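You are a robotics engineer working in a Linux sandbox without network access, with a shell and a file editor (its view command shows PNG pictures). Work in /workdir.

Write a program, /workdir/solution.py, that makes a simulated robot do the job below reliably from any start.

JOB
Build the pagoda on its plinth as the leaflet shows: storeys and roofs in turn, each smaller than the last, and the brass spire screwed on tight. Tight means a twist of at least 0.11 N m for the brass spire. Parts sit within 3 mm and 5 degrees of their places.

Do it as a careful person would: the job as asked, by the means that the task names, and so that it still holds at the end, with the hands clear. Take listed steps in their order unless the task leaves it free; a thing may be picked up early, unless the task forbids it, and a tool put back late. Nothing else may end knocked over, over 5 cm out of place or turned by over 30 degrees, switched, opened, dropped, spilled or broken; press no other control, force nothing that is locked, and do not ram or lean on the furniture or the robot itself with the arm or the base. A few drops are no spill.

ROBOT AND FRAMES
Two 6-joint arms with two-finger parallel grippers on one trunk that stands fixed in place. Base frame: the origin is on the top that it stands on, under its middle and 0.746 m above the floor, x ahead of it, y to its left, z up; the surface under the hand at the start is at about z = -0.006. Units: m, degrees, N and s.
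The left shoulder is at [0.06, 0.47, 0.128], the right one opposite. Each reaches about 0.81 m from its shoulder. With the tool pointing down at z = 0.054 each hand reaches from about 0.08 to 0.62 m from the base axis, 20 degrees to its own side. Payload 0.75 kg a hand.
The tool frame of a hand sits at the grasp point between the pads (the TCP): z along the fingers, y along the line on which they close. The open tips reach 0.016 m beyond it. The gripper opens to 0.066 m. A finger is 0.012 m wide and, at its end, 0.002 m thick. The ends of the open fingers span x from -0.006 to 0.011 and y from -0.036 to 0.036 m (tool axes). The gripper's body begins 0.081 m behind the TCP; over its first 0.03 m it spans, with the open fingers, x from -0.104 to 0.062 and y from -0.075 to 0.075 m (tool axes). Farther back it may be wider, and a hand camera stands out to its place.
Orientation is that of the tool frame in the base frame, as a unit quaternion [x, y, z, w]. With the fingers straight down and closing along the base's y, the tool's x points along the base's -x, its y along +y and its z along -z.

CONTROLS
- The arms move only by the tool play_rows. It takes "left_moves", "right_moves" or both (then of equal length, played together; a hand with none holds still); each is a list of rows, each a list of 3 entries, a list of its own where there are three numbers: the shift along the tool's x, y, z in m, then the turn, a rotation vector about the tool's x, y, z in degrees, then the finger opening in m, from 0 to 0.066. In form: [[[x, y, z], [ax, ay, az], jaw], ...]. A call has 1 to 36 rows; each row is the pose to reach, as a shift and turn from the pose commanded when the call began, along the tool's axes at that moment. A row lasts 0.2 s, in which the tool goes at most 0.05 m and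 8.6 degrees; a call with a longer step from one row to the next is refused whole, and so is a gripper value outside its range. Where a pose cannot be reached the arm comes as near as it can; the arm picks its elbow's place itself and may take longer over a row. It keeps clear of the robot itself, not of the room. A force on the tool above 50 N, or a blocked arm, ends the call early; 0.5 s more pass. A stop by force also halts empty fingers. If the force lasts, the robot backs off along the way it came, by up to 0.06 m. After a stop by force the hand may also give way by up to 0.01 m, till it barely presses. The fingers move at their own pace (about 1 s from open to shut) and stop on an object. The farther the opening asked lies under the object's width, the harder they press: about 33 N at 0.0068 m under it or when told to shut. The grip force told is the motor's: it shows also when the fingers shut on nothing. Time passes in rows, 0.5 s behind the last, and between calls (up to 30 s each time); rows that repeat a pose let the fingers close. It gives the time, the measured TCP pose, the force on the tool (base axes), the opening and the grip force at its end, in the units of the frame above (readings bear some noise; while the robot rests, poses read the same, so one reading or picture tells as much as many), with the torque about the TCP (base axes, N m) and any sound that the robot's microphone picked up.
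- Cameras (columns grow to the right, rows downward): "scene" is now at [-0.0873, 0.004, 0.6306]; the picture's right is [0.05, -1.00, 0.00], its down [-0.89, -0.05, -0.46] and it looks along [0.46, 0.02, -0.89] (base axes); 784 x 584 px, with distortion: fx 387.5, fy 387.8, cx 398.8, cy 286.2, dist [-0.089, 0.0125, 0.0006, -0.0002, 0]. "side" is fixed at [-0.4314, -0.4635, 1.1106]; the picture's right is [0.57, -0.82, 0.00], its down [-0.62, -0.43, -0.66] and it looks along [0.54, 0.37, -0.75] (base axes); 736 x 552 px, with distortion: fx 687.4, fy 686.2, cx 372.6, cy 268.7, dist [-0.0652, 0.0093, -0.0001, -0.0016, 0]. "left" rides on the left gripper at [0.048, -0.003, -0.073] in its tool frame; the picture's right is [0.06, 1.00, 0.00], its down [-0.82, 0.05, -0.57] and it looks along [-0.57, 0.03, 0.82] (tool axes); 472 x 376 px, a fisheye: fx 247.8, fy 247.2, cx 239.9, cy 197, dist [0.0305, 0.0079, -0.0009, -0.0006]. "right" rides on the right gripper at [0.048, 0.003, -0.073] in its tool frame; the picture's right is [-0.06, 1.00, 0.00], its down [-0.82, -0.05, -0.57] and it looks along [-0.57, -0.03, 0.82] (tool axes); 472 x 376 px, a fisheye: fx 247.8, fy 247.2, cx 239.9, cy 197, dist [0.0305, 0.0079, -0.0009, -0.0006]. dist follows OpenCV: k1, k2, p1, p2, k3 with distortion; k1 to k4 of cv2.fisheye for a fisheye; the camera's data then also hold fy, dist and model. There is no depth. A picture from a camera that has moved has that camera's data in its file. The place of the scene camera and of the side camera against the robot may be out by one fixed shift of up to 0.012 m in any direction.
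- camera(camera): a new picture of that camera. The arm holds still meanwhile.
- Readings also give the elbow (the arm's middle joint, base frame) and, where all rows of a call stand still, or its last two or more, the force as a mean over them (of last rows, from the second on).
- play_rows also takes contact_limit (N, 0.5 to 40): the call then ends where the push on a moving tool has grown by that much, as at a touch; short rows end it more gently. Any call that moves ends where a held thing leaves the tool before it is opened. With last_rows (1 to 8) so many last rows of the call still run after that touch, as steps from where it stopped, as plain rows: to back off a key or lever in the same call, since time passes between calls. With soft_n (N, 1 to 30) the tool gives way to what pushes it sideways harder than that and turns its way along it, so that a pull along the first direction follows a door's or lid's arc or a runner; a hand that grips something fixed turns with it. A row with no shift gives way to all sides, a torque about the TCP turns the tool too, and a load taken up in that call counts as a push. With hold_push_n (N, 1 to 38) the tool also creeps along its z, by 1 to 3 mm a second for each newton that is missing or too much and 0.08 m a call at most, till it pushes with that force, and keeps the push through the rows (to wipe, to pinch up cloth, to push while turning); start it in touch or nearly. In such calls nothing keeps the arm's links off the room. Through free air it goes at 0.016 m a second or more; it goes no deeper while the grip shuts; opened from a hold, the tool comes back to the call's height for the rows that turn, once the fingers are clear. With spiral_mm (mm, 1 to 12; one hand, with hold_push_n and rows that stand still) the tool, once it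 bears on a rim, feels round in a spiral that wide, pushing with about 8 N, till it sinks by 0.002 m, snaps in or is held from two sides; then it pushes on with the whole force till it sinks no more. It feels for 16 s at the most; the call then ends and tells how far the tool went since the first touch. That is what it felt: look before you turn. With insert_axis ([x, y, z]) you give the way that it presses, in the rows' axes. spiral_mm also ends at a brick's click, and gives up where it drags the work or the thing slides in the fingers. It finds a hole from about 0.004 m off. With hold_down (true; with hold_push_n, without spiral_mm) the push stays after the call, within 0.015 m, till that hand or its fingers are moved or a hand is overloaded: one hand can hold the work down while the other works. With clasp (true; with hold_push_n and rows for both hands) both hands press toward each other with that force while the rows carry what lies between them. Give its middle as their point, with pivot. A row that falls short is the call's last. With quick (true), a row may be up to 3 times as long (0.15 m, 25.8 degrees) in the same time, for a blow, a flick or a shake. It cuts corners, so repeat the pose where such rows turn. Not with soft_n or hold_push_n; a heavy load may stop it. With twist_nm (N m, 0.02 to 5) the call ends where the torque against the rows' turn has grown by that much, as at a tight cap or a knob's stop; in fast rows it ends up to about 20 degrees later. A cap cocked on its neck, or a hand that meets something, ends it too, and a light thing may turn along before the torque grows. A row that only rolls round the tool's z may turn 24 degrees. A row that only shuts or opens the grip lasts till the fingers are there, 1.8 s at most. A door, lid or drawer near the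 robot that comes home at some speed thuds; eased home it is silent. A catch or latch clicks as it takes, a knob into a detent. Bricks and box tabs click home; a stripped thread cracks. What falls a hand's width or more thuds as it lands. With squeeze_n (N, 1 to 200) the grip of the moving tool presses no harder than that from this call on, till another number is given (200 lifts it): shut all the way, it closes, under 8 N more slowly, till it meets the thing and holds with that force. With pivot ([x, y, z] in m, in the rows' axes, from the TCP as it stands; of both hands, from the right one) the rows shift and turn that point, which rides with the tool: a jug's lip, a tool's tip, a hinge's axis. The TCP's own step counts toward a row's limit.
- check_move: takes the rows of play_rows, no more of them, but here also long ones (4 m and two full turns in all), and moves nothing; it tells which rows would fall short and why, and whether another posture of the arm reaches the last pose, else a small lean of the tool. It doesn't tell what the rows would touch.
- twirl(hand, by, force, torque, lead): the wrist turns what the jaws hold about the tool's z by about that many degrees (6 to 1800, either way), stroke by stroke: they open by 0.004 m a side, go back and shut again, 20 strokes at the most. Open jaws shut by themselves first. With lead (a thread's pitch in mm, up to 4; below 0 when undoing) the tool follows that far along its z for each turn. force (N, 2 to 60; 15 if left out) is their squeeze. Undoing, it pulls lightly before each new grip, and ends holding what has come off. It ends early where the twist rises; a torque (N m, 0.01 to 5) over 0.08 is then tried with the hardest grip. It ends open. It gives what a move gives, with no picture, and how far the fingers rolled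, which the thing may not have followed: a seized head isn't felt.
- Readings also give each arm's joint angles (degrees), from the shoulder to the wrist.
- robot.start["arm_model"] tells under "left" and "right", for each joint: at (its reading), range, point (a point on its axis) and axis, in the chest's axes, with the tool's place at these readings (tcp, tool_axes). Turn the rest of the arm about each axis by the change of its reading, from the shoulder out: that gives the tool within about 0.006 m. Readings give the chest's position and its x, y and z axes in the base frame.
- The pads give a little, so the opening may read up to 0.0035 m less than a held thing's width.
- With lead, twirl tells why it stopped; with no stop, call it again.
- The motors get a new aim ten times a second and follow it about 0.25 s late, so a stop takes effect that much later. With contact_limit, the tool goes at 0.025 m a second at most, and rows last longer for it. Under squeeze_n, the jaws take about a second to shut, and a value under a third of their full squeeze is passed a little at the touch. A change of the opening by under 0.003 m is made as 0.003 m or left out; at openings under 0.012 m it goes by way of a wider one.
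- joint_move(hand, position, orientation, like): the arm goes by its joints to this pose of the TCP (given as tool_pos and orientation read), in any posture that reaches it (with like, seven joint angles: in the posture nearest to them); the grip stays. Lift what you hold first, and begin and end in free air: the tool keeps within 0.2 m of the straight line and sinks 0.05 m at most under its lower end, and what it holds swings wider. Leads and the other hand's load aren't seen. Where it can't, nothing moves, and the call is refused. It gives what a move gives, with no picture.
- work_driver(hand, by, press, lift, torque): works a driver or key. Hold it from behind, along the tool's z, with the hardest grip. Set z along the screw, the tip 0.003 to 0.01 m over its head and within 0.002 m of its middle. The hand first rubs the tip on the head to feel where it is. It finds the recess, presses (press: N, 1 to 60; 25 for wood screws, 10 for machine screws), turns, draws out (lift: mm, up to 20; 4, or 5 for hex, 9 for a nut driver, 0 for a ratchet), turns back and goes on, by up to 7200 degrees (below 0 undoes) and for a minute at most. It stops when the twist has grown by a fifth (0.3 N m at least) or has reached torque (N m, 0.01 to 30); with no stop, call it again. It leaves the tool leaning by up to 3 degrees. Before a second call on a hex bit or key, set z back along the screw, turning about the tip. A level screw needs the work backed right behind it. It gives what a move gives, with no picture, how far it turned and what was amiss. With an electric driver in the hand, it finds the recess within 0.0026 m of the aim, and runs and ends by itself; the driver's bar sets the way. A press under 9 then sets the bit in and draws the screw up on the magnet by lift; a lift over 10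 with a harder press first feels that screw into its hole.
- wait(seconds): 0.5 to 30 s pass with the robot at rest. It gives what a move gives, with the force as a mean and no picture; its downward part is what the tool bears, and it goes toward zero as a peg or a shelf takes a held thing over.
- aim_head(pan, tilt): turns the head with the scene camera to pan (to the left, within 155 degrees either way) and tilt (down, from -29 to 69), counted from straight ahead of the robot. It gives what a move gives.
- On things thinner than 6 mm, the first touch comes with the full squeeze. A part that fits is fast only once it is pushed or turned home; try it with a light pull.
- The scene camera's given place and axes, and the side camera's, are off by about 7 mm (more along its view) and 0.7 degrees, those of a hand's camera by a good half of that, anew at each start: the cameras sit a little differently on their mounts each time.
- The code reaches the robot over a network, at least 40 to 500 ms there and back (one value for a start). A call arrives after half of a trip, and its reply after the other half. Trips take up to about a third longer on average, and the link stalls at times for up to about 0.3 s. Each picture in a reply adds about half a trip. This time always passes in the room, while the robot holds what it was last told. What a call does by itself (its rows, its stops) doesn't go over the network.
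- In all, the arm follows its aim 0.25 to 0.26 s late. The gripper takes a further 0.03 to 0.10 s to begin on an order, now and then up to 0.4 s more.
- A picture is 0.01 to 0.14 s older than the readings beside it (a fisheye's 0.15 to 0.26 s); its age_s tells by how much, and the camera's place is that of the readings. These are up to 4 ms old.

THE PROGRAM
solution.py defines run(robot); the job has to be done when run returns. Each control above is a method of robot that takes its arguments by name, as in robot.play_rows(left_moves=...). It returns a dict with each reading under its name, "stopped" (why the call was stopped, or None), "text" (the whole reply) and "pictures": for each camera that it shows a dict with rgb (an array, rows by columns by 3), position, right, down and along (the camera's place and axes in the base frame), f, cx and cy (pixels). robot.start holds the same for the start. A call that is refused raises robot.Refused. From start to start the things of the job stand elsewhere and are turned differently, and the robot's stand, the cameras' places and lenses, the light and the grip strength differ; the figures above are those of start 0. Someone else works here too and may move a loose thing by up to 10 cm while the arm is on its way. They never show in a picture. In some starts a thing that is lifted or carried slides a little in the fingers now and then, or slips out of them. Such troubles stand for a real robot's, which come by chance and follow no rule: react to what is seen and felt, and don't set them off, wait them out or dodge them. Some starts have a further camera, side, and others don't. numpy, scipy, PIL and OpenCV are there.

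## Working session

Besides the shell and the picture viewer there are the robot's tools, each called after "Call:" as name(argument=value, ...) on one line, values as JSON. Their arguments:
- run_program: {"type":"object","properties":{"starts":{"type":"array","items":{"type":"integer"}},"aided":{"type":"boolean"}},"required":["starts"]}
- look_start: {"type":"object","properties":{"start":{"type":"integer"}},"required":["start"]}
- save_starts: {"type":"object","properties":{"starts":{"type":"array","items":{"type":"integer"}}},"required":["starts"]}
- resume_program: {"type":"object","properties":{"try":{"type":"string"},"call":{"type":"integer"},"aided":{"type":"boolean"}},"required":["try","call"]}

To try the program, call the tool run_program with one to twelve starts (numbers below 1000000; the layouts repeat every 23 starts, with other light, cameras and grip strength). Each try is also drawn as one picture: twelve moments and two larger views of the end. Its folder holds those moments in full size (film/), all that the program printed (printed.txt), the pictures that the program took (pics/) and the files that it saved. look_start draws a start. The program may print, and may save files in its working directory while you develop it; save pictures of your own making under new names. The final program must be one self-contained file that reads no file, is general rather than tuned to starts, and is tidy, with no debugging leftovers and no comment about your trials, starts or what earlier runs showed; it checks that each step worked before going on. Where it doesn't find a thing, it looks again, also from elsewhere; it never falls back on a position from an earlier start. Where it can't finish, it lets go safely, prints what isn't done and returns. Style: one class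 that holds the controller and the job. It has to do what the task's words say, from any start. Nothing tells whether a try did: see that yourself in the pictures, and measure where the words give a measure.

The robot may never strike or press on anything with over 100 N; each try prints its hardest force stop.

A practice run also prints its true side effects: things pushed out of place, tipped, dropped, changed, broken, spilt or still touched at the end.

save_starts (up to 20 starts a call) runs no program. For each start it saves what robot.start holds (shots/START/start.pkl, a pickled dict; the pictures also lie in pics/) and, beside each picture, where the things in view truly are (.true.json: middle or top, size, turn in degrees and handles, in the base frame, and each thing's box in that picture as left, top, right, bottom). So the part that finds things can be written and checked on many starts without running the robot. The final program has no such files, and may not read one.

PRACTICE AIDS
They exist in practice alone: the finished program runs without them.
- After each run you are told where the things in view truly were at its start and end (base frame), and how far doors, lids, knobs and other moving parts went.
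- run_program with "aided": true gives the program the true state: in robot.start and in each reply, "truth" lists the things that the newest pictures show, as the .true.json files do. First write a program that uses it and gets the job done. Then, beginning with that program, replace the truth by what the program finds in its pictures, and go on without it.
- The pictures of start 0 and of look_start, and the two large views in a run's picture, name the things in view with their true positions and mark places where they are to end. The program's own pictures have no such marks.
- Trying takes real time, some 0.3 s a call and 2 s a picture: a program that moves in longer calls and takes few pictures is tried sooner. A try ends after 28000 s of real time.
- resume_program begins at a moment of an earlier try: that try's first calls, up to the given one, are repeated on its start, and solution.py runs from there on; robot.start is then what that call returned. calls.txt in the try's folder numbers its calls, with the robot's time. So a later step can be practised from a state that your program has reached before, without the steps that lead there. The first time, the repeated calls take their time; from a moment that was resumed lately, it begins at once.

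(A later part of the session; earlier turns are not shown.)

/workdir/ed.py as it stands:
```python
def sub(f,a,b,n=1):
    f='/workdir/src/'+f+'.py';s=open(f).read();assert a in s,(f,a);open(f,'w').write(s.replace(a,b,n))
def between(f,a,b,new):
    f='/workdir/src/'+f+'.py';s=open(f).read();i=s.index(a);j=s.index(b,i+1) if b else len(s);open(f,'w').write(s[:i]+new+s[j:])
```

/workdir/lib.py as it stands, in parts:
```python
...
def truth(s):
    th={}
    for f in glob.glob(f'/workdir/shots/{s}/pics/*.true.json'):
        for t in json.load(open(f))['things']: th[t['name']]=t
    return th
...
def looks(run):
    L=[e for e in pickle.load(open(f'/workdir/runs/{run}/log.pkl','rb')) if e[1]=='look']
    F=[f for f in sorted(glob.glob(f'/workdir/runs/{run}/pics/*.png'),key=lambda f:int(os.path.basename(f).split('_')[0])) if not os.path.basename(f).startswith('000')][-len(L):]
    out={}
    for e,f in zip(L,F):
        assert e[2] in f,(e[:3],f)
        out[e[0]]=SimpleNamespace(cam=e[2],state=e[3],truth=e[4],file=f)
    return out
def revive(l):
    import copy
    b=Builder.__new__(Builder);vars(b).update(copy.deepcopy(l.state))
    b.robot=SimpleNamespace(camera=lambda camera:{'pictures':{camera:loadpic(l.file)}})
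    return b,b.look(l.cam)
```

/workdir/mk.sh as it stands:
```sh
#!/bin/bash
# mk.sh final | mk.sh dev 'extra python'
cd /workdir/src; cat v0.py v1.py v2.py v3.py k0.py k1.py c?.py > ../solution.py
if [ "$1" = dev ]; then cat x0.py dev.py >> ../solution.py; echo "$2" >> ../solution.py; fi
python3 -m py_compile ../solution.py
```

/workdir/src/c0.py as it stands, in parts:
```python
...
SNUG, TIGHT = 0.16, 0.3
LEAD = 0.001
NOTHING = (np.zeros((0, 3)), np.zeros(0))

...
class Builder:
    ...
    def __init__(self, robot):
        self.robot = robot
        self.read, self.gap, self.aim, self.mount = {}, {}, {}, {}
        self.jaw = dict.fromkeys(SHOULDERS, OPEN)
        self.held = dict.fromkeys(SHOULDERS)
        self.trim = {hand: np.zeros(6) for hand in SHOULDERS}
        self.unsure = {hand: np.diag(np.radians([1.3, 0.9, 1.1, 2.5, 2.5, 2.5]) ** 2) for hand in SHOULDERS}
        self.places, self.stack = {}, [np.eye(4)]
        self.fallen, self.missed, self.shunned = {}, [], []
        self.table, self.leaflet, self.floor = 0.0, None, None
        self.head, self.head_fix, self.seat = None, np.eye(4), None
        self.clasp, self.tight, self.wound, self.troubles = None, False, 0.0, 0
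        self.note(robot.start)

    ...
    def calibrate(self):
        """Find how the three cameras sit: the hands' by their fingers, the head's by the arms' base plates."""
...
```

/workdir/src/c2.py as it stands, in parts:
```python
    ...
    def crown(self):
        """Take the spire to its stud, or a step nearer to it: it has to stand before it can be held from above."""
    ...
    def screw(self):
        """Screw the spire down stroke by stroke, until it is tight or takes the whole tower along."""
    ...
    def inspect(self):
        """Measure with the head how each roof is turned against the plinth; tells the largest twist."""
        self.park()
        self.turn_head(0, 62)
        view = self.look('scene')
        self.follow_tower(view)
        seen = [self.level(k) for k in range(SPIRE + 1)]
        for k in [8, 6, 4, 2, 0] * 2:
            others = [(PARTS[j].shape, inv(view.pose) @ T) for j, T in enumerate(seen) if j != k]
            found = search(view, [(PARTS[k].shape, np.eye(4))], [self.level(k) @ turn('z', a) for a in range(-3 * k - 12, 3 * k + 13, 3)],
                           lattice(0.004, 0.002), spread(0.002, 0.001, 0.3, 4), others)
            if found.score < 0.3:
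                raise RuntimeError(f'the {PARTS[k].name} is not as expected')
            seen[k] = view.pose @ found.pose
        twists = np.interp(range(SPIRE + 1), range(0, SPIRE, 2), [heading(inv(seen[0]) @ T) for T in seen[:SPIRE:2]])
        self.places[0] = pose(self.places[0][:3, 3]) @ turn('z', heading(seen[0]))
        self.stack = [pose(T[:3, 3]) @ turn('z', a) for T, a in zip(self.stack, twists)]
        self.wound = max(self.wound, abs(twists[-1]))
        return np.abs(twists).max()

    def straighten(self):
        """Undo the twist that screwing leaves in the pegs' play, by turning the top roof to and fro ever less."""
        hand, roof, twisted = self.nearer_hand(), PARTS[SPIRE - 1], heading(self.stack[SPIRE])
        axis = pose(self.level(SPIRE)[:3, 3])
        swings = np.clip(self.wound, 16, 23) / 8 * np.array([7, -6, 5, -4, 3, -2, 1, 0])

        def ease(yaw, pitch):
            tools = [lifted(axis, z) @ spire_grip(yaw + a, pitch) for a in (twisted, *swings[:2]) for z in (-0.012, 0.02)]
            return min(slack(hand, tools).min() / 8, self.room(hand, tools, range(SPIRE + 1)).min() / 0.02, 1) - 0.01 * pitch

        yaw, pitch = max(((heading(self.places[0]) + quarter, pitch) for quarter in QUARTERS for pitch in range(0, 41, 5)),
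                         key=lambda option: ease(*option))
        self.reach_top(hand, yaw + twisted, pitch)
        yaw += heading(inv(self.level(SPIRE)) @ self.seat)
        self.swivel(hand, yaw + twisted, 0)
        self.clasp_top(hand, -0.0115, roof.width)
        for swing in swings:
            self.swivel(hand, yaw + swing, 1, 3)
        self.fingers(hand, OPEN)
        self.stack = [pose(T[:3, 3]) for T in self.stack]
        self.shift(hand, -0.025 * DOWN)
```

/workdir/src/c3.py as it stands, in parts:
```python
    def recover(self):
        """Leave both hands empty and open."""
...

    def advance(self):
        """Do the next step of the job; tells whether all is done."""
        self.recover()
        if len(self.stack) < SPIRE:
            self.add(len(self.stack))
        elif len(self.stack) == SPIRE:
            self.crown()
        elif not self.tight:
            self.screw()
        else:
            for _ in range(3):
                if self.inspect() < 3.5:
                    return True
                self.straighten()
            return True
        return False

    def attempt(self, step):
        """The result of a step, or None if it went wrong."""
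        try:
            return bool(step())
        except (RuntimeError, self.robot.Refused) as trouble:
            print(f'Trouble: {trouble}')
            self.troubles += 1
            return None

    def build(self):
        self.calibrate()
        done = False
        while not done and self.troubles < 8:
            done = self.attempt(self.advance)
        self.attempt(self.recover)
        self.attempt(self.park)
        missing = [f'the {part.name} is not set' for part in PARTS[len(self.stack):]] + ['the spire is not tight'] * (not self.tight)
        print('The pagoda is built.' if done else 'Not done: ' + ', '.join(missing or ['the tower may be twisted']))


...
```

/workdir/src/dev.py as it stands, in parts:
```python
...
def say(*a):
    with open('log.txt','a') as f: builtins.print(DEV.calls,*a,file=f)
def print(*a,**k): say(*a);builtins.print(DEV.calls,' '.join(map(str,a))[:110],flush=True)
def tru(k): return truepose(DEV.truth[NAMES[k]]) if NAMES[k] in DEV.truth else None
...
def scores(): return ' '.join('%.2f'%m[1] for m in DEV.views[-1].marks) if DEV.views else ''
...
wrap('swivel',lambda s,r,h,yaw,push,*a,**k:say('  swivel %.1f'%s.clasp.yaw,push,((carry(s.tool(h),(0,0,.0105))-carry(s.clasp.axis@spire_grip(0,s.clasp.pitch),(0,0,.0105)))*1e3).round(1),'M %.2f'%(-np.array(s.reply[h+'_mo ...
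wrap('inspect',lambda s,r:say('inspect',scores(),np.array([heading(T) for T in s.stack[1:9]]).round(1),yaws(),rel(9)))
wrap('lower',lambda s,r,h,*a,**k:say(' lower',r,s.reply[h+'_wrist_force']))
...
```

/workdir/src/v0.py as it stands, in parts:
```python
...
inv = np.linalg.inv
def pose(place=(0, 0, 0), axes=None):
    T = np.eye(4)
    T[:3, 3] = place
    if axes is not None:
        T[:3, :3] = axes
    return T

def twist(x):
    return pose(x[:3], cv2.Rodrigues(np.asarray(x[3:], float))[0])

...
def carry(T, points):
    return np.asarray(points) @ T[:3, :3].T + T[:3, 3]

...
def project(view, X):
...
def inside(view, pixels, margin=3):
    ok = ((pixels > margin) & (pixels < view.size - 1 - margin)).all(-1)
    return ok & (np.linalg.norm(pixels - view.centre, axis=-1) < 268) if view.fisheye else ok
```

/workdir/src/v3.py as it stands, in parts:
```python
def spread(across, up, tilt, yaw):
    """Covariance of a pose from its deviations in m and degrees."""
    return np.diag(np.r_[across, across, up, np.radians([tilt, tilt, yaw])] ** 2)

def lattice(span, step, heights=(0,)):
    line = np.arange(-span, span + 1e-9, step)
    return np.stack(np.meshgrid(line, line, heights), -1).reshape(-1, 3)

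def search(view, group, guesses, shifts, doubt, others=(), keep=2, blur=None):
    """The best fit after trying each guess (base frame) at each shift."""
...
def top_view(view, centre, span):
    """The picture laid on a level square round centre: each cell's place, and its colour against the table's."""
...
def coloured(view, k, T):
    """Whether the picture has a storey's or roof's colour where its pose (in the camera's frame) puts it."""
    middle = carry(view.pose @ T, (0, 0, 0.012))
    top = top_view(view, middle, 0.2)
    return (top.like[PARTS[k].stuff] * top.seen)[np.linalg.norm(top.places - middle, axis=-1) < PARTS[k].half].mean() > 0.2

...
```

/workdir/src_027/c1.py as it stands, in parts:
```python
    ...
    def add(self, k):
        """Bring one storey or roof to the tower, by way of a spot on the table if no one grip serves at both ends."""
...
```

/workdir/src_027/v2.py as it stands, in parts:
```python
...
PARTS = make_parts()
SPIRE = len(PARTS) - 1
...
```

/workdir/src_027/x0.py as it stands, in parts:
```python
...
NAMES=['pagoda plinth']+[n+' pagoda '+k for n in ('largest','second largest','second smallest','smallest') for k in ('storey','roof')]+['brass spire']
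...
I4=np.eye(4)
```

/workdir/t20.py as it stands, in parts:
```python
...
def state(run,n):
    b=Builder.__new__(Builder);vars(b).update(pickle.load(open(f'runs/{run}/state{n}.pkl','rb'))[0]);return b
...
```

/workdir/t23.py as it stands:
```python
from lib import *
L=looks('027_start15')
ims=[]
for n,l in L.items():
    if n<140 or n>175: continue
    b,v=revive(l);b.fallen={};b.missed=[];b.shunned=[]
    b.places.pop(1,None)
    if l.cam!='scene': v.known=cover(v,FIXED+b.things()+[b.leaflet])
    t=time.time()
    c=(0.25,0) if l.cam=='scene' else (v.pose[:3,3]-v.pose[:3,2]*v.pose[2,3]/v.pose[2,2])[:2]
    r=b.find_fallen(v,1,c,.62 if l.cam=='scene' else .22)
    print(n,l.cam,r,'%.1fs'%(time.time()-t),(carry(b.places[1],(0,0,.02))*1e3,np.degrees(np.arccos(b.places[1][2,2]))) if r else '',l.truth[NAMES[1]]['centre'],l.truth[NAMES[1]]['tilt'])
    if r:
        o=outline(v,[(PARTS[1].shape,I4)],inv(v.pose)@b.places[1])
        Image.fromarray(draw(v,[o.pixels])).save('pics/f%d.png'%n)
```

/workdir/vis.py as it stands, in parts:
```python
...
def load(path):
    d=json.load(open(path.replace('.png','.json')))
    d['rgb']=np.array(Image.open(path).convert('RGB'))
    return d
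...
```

```bash
cd /workdir && cat > t24.py <<'E'
from lib import *
def col(view,k,T):
    middle = carry(T, (0, 0, 0.012))
    top = top_view(view, middle, 0.2)
    return (top.like[PARTS[k].stuff])[np.linalg.norm(top.places - middle, axis=-1) < PARTS[k].half].mean()
for run in ['027_start15','027_start2','027_start3','027_start6','027_start7','027_start8','027_start22']:
  L=looks(run);R={}
  for n,l in list(L.items())[5::4]:
    b,v=revive(l)
    for k,T in b.places.items():
        if 0<k<9:
            X=carry(inv(v.pose)@T,(0,0,.012));p=project(v,X)
            if inside(v,p,20) and not v.hidden[int(p[1]),int(p[0])] and (l.cam=='scene' or X[2]<.25 and X[2]>.1):
                f=search(v,[(PARTS[k].shape,I4)],[T],lattice(.012,.003),spread(.01,.01,2,3))
                if f.score>.5: R.setdefault((l.cam=='scene',k%2),[]).append(col(v,k,v.pose@f.pose))
  print(run,{k:np.percentile(x,[0,10,50]).round(2).tolist() for k,x in sorted(R.items())})
L=looks('027_start15')
for n in (143,145,149,160):
    b,v=revive(L[n]);print(n,col(v,1,pose((.243,.046,.018))))
b,v=revive(L[151]);print(col(v,1,pose((.708,.167,-.02))))
E
python3 t24.py
```

```text
027_start15 {(False, 0): [0.55, 0.6, 0.69], (False, 1): [0.49, 0.5, 0.52], (True, 0): [0.71, 0.73, 0.84], (True, 1): [0.52, 0.52, 0.65]}
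027_start2 {(False, 0): [0.75, 0.75, 0.75], (False, 1): [0.66, 0.67, 0.7], (True, 0): [0.82, 0.84, 0.87], (True, 1): [0.66, 0.66, 0.68]}
027_start3 {(False, 0): [0.86, 0.86, 0.87], (False, 1): [0.55, 0.56, 0.6], (True, 0): [0.73, 0.73, 0.73]}
027_start6 {(False, 0): [0.71, 0.74, 0.8], (False, 1): [0.46, 0.48, 0.55], (True, 0): [0.83, 0.83, 0.85], (True, 1): [0.49, 0.49, 0.49]}
027_start7 {(False, 0): [0.78, 0.78, 0.79], (False, 1): [0.69, 0.7, 0.74], (True, 0): [0.82, 0.82, 0.88], (True, 1): [0.62, 0.62, 0.62]}
027_start8 {(False, 0): [0.72, 0.72, 0.86], (False, 1): [0.6, 0.62, 0.67], (True, 0): [0.95, 0.95, 0.95], (True, 1): [0.5, 0.5, 0.5]}
027_start22 {(False, 0): [0.73, 0.73, 0.75], (False, 1): [0.57, 0.58, 0.61], (True, 0): [0.81, 0.81, 0.81], (True, 1): [0.6, 0.61, 0.63]}
143 0.33007798
145 0.29618183
149 0.32245412
160 0.23717272
0.0
```

```bash
cd /workdir && ls runs/027_start22 | grep -v '^v\|^state'; ls runs/027_start22/film; ls runs/027_start22/pics | tail -5; tail -12 runs/027_start22/printed.txt; du -sh runs; df -h /workdir | tail -1
```

```text
calls.txt
film
film.png
log.pkl
pics
printed.txt
solution.py
00_0s.png
01_65s.png
02_110s.png
03_213s.png
04_310s.png
05_475s.png
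06_563s.png
07_698s.png
08_783s.png
09_1037s.png
10_1214s.png
11_1272s.png
754_scene.png
756_right.json
756_right.png
772_scene.json
772_scene.png
657  top 0.67 0.69 h 0.6 [395.5 -71.9 257.4] 49.4 true [0. 0. 1.] yaw 43.0 tilt 0 roof 139.0 0 plinth 142.0 t 1152.2
677  top 0.63 0.65 h 0.3 [395.9 -72.  257.4] 47.0 true [0. 0. 0.] yaw -96.0 tilt 0 roof 137.0 0 plinth 142.0 t 1191.7
   ! 689 play_rows stopped in row 7 (right hand): the torque grew by the amount asked; th None
   ! 690 play_rows stopped in row 3 (right hand): the torque grew by the amount asked; th None
691   swivel 2.3 22 [-0.4  0.7 -1.7] M 0.38 [-2.2, -5.6, 12.0] 0.021
692   swivel 2.3 0 [0.4 5.2 1.3] M 0.20 [-3.1, -6.8, -10.6] 0.021
695  top 0.57 0.79 h -0.3 [397.8 -69.1 258.3] 33.6 true [0. 0. 0.] yaw 173.0 tilt 0 roof 124.0 0 plinth 137.0 t 1226.2
697 inspect 0.42 0.45 0.51 0.51 0.58 0.56 0.57 0.51 0.50 0.59 0.55 0.57 [ -2.7  -5.5  -8.7 -12.  -13.7 -15.4 -14.8 -14.2] [-3, -6, -9, -12, -12, -15, -13, -13] true [0. 0. 0.] yaw 173.0 tilt 0 roof 124.0 0 plinth 137.0
699  top 0.62 0.79 h 0.2 [396.7 -70.3 257.4] 33.9 true [0. 0. 0.] yaw 173.0 tilt 0 roof 124.0 0 plinth 137.0 t 1238.3
715 inspect 0.53 0.51 0.47 0.46 0.60 0.56 0.51 0.48 0.46 0.61 0.56 [-1.7 -3.3 -1.3  0.7  0.4  0.1  0.6  1.2] [-3, -4, -1, 1, 0, 0, 1, 2] true [0. 0. 0.] yaw -173.0 tilt 0 roof 139.0 0 plinth 137.0
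The pagoda is built.
715 end 1271.5
3.4G	runs
/dev/vda        252G  4.9G   77G   6% /
```

```bash
cd /workdir && cat > ev.py <<'E'
from lib import *
for run in sys.argv[1:]:
    run=os.path.basename(run)
    L=[e for e in pickle.load(open(f'/workdir/runs/{run}/log.pkl','rb')) if e[1]=='look']
    def rep(e,tag):
        th=e[4];c=lambda k:np.array(th[NAMES[k]]['centre'])
        print(run,tag,e[0],'off',[round(1e3*np.linalg.norm((c(k)-c(0))[:2]),1).item() for k in range(1,len(e[3]['stack']))],'tw',[round((th[NAMES[k]]['yaw']-th[NAMES[0]]['yaw']+45)%90-45) for k in range(1,min(9,len(e[3]['stack'])))],'z',round(1e3*(c(9)-c(0))[2]))
    pre=[e for e in L if len(e[3]['stack'])==9 and e[2]=='scene']
    if pre and os.environ.get('PRE'): rep(pre[0],'pre')
    rep(L[-1],'end')
E
PRE=1 python3 ev.py runs/027*; python3 - <<'E'
import sys;sys.path.insert(0,'/workdir')
from lib import *
L=[e for e in pickle.load(open(f'/workdir/runs/027_start22/log.pkl','rb')) if e[1]=='look']
for k,v in L[-1][4].items(): print(v)
E
```

```text
027_start1 end 54 off [1.0] tw [0] z -12
027_start15 end 384 off [] tw [] z -12
027_start2 pre 298 off [1.4, 1.4, 1.0, 2.0, 2.0, 2.2, 2.2, 2.2] tw [-1, -1, 0, 0, -1, -2, -1, 0] z -12
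027_start2 end 488 off [0.0, 0.0, 1.0, 1.0, 1.0, 1.0, 1.0, 1.0, 1.0] tw [0, 0, 0, -1, -1, -1, -1, -1] z 271
027_start21 pre 388 off [0.0, 1.0, 1.0, 1.0, 1.0, 2.0, 2.0, 2.0] tw [0, 0, 0, 0, 0, 0, 0, 1] z -13
027_start21 end 395 off [0.0, 1.0, 1.0, 1.0, 1.0, 2.0, 2.0, 2.0] tw [0, 0, 0, 0, 0, 0, 0, 1] z -13
027_start22 pre 442 off [0.0, 0.0, 1.4, 1.0, 1.4, 1.4, 1.4, 2.0] tw [0, 1, 1, 1, 1, 1, 1, 1] z -13
027_start22 end 715 off [0.0, 0.0, 0.0, 0.0, 0.0, 0.0, 1.0, 1.0, 1.0] tw [-3, -4, -1, 1, 0, 0, 1, 2] z 270
027_start3 pre 310 off [1.0, 0.0, 1.4, 1.4, 2.2, 1.4, 1.4, 1.4] tw [0, 0, 0, 0, 0, 0, 0, 0] z -13
027_start3 end 501 off [0.0, 1.0, 1.4, 1.4, 1.4, 1.4, 1.4, 1.0, 1.0] tw [0, -2, -2, -1, -1, -1, -1, 0] z 270
027_start4 pre 333 off [1.0, 1.0, 2.0, 2.0, 3.2, 3.0, 3.0, 4.1] tw [0, -1, -1, -1, -1, -1, -1, -1] z -12
027_start4 end 454 off [1.0, 1.0, 2.0, 2.0, 3.2, 3.0, 3.0, 4.1] tw [0, -1, -1, -1, -1, -1, -1, -1] z -12
027_start5 pre 298 off [1.4, 1.4, 1.4, 2.2, 2.2, 2.2, 2.8, 2.8] tw [0, 0, 0, 0, 0, 0, 0, 0] z -12
027_start5 end 375 off [1.0, 1.0, 1.0, 1.4, 1.4, 2.2, 2.2, 2.2, 99.3] tw [0, 0, 0, 0, 0, 0, -1, -2] z -12
027_start6 pre 380 off [1.0, 1.0, 2.0, 2.0, 2.2, 2.2, 1.4, 1.4] tw [0, 0, 0, 0, 0, 0, 0, 0] z -12
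027_start6 end 583 off [1.0, 1.4, 1.0, 2.0, 2.2, 2.2, 2.2, 2.2, 2.2] tw [-2, -2, -2, -1, -1, 1, 1, 0] z 270
027_start7 pre 424 off [1.0, 1.4, 1.4, 2.2, 1.4, 1.4, 1.4, 0.0] tw [0, 0, 0, 0, 0, 1, 1, 1] z -12
027_start7 end 633 off [0.0, 0.0, 0.0, 0.0, 0.0, 0.0, 0.0, 1.0, 1.0] tw [2, 0, 0, 2, 4, 2, 2, 2] z 270
027_start8 pre 384 off [1.0, 1.4, 1.4, 2.2, 2.2, 2.2, 2.8, 2.8] tw [0, 0, 0, 0, 0, 0, -1, -1] z -13
027_start8 end 561 off [0.0, 0.0, 0.0, 0.0, 0.0, 0.0, 0.0, 0.0, 0.0] tw [-3, -6, -8, -11, -14, -17, -19, -22] z 270
027_start9 end 328 off [1.4, 1.4, 2.2, 2.2, 2.2, 2.8, 2.8] tw [0, 0, 0, 0, 0, -1, -1] z -12
{'name': 'pagoda plinth', 'centre': [0.398, -0.067, 0.016], 'size': [0.13, 0.13, 0.041], 'yaw': 137.0, 'tilt': 0, 'foot_top_z': [-0.005, 0.036]}
{'name': 'largest pagoda storey', 'centre': [0.398, -0.067, 0.046], 'size': [0.058, 0.058, 0.04], 'yaw': 44.0, 'tilt': 0, 'foot_top_z': [0.026, 0.066]}
{'name': 'largest pagoda roof', 'centre': [0.398, -0.067, 0.075], 'size': [0.12, 0.12, 0.038], 'yaw': 133.0, 'tilt': 0, 'foot_top_z': [0.056, 0.094]}
{'name': 'second largest pagoda storey', 'centre': [0.398, -0.067, 0.104], 'size': [0.05, 0.05, 0.04], 'yaw': -44.0, 'tilt': 0, 'foot_top_z': [0.084, 0.124]}
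{'name': 'second largest pagoda roof', 'centre': [0.398, -0.067, 0.133], 'size': [0.105, 0.105, 0.038], 'yaw': 138.0, 'tilt': 0, 'foot_top_z': [0.114, 0.152]}
{'name': 'second smallest pagoda storey', 'centre': [0.398, -0.067, 0.162], 'size': [0.042, 0.042, 0.04], 'yaw': -43.0, 'tilt': 0, 'foot_top_z': [0.142, 0.182]}
{'name': 'second smallest pagoda roof', 'centre': [0.398, -0.067, 0.191], 'size': [0.09, 0.09, 0.038], 'yaw': -43.0, 'tilt': 0, 'foot_top_z': [0.172, 0.21]}
{'name': 'smallest pagoda storey', 'centre': [0.398, -0.068, 0.22], 'size': [0.034, 0.034, 0.04], 'yaw': 138.0, 'tilt': 0, 'foot_top_z': [0.2, 0.24]}
{'name': 'smallest pagoda roof', 'centre': [0.398, -0.068, 0.249], 'size': [0.075, 0.075, 0.037], 'yaw': 139.0, 'tilt': 0, 'foot_top_z': [0.23, 0.267]}
{'name': 'brass spire', 'centre': [0.398, -0.068, 0.286], 'size': [0.023, 0.023, 0.055], 'yaw': -173.0, 'tilt': 0, 'foot_top_z': [0.258, 0.313]}
{'name': 'pagoda leaflet', 'centre': [0.681, 0.166, 0.128], 'size': [0.42, 0.193, 0.265], 'yaw': -80.0, 'tilt': 0, 'foot_top_z': [-0.005, 0.261]}
{'name': 'pen pot', 'centre': [0.609, 0.743, 0.044], 'size': [0.08, 0.08, 0.098], 'yaw': -81.0, 'tilt': 0, 'foot_top_z': [-0.005, 0.093]}
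{'name': 'notebook', 'centre': [0.748, -0.48, 0.002], 'size': [0.155, 0.21, 0.013], 'yaw': 91.0, 'tilt': 180, 'foot_top_z': [-0.005, 0.008]}
```

```bash
cd /workdir && grep -h "inspect" runs/02[5-7]*/printed.txt | sed 's/inspect[^[]*//' | cut -c1-120; cat m2.txt | cut -c1-220 | grep -v OK; grep -c OK m2.txt; grep '\[' m2.txt
```

```text
763 [-1.2 -2.4 -3.3 -4.2 -6.  -7.8 -6.9 -5.9] [-6, -8, -12, -9] true [ 0.  0. -1.] yaw -122.0 tilt 0 roof 153.0 0 plinth
783 [-1.7 -3.3 -3.1 -3.  -3.  -3.1 -3.4 -3.7] [-3, -3, -3, -3] true [ 0.  0. -1.] yaw -117.0 tilt 0 roof 159.0 0 plinth 
803 [-0.7 -1.4 -1.5 -1.6 -0.9 -0.3 -0.1  0.1] [0, 0, 1, 1] true [ 0.  0. -1.] yaw -112.0 tilt 0 roof 163.0 0 plinth 162.
470 [ -1.8  -3.6  -6.6  -9.6 -12.  -14.3 -14.4 -14.5] [-3, -5, -7, -10, -13, -16, -15, -15] true [0. 0. 0.] yaw -153.0 t
488 [ 0.1  0.3 -0.2 -0.6 -0.6 -0.6 -0.6 -0.6] [0, 0, 0, -1, -1, -1, -1, -1] true [0. 0. 0.] yaw -139.0 tilt 0 roof -94.0
697 [ -2.7  -5.5  -8.7 -12.  -13.7 -15.4 -14.8 -14.2] [-3, -6, -9, -12, -12, -15, -13, -13] true [0. 0. 0.] yaw 173.0 ti
715 [-1.7 -3.3 -1.3  0.7  0.4  0.1  0.6  1.2] [-3, -4, -1, 1, 0, 0, 1, 2] true [0. 0. 0.] yaw -173.0 tilt 0 roof 139.0 0
483 [ -2.9  -5.8  -8.1 -10.4 -13.3 -16.2 -16.4 -16.7] [-3, -6, -8, -11, -14, -17, -16, -17] true [0. 0. 0.] yaw 175.0 ti
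501 [-1.3 -2.5 -1.9 -1.3 -1.2 -1.1 -0.6 -0.2] [0, -2, -2, -1, -1, -1, -1, 0] true [0. 0. 0.] yaw -168.0 tilt 0 roof 86.0
565 [ -2.7  -5.4  -8.3 -11.1 -12.7 -14.3 -17.  -19.7] [-3, -6, -9, -12, -11, -14, -17, -20] true [ 0.  0. -1.] yaw -8.0 
583 [-0.8 -1.7 -1.2 -0.7  0.4  1.6  1.2  0.7] [-2, -2, -2, -1, -1, 1, 1, 0] true [ 0.  0. -1.] yaw 12.0 tilt 0 roof 9.0 
615 [ -3.3  -6.6  -9.1 -11.6 -14.  -16.5 -18.7 -20.9] [-3, -6, -9, -12, -13, -16, -18, -20] true [ 0.  0. -1.] yaw -95.0
633 [-0.5 -0.9  0.2  1.4  1.5  1.5  1.2  0.9] [2, 0, 0, 2, 4, 2, 2, 2] true [ 0.  0. -1.] yaw -73.0 tilt 0 roof -172.0 0
558 [ -2.8  -5.6  -8.3 -11.1 -13.7 -16.3 -19.  -21.7] [-3, -6, -8, -11, -14, -17, -19, -22] true [0. 0. 1.] yaw -156.0 t
22
```

```bash
cd /workdir && cat > e.py <<'E'
from ed import *
sub('v3',"(top.like[PARTS[k].stuff] * top.seen)[np.linalg.norm(top.places - middle, axis=-1) < PARTS[k].half].mean() > 0.2","top.like[PARTS[k].stuff][np.linalg.norm(top.places - middle, axis=-1) < PARTS[k].half].mean() > 0.15")
sub('c0',"LEAD = 0.001\n","LEAD, PLAY = 0.001, 2.8\n")
sub('c0',"self.clasp, self.tight, self.wound, self.troubles = None, False, 0.0, 0","self.clasp, self.tight, self.tops, self.troubles = None, False, [], 0")
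sub('c2','''"""Measure with the head how each roof is turned against the plinth; tells the largest twist."""''',
'''"""Measure with the head how each roof sits over the plinth; tells the largest share of a tolerance that is used.

        The top's place counts from the first time, when the twist of screwing has centred all the pegs."""''')
between('c2',"        self.wound = max(self.wound","    def straighten",
'''        self.tops.append((seen[SPIRE - 1] - seen[0])[:3, 3] * (1, 1, 0))
        hidden = PLAY + np.abs(twists[1:SPIRE:2]) - np.abs(np.diff(twists[::2])) / 2
        return max(np.abs(twists).max() / 5, hidden.max() / 5, np.linalg.norm(self.tops[-1] - self.tops[0]) / 0.0026)

''')
sub('c2',"np.clip(self.wound, 16, 23) / 8 * np.array([7, -6, 5, -4, 3, -2, 1, 0])","0.93 * PLAY * np.array([7, -6, 5, -4, 3, -2, 1, 0])")
sub('c2',"        for swing in swings:\n","        self.clasp.axis = pose(self.tops[0] - self.tops[-1]) @ self.clasp.axis\n        for swing in swings:\n")
between('c3',"    def advance","    def attempt",
'''    def advance(self):
        """Do the next step of the job; tells whether all is done."""
        self.recover()
        if self.head is None:
            self.calibrate()
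        elif len(self.stack) < SPIRE:
            self.add(len(self.stack))
        elif len(self.stack) == SPIRE:
            self.crown()
        elif not self.tight:
            self.screw()
        elif self.inspect() < min(0.8 + 0.03 * len(self.tops), 1):
            return True
        else:
            self.straighten()
        return False

''')
between('c3',"        self.calibrate()\n        done = False","        self.attempt(self.recover)",
'''        for _ in range(60):
            done = self.attempt(self.advance)
            if done or self.troubles > 15:
                break
''')
sub('dev',"say('inspect',scores(),","say('inspect %.2f'%r,(s.tops[-1]-s.tops[0])[:2]*1e3,(tru(8)-tru(0))[:2,3]*1e3 if tru(8) is not None else '',scores(),")
E
python3 e.py; cat > t25.py <<'E'
from lib import *
for run in ['027_start2','027_start3','027_start6','027_start7','027_start22']:
    L=looks(run);tops=[]
    for n,l in L.items():
        if l.cam=='scene' and l.state['tight']:
            b,v=revive(l);b.tops=tops;b.park=lambda:0;r=b.inspect()
            c=lambda k:np.array(l.truth[NAMES[k]]['centre'])
            print(run,n,'%.2f'%r,tops[-1][:2]*1e3,(c(8)-c(0))[:2]*1e3)
E
python3 t25.py; cat m2.txt | cut -c1-220 | grep -v OK; grep -c OK m2.txt; grep '\[' m2.txt
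```

```text
027_start2 470 3.42 [0.7  0.15] [1. 1.]
027_start2 488 0.68 [ 1.42 -0.34] [1. 0.]
027_start3 483 3.80 [ 2.94 -1.96] [0. 0.]
027_start3 501 0.82 [ 1.6  -0.91] [-1.  0.]
027_start6 565 3.95 [3.74 0.5 ] [0. 1.]
027_start6 583 0.71 [2.55 1.83] [-1.  2.]
027_start7 615 4.18 [1.61 1.17] [1. 0.]
027_start7 633 0.84 [0.98 0.11] [ 0. -1.]
027_start22 697 3.40 [3.33 0.8 ] [1. 1.]
027_start22 715 0.90 [ 2.61 -1.43] [ 0. -1.]
32
```

```bash
cd /workdir && sleep 75; python3 t23.py | head -8; cat m2.txt | cut -c1-220 | grep -v OK; grep -c OK m2.txt; grep '\[' m2.txt; ./mk.sh dev 'VERBOSE=False'
```

```text
143 scene True 1.6s (array([244.61,  45.95,  29.35]), np.float64(35.065053208547475)) [0.239, 0.044, 0.039] 34
145 scene True 1.5s (array([241.26,  44.8 ,  27.63]), np.float64(41.862349843645475)) [0.239, 0.044, 0.039] 34
147 scene True 3.7s (array([252.47,  41.92,  23.59]), np.float64(147.60337866715565)) [0.239, 0.044, 0.039] 34
149 scene True 1.3s (array([244.78,  45.83,  29.6 ]), np.float64(34.145737533982825)) [0.239, 0.044, 0.039] 34
151 left False 2.2s  [0.239, 0.044, 0.039] 34
154 right False 0.1s  [0.239, 0.044, 0.039] 34
157 left False 5.3s  [0.239, 0.044, 0.039] 34
160 right True 4.9s (array([241.27,  49.3 ,  33.26]), np.float64(35.11027752668657)) [0.239, 0.044, 0.039] 34
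46
```

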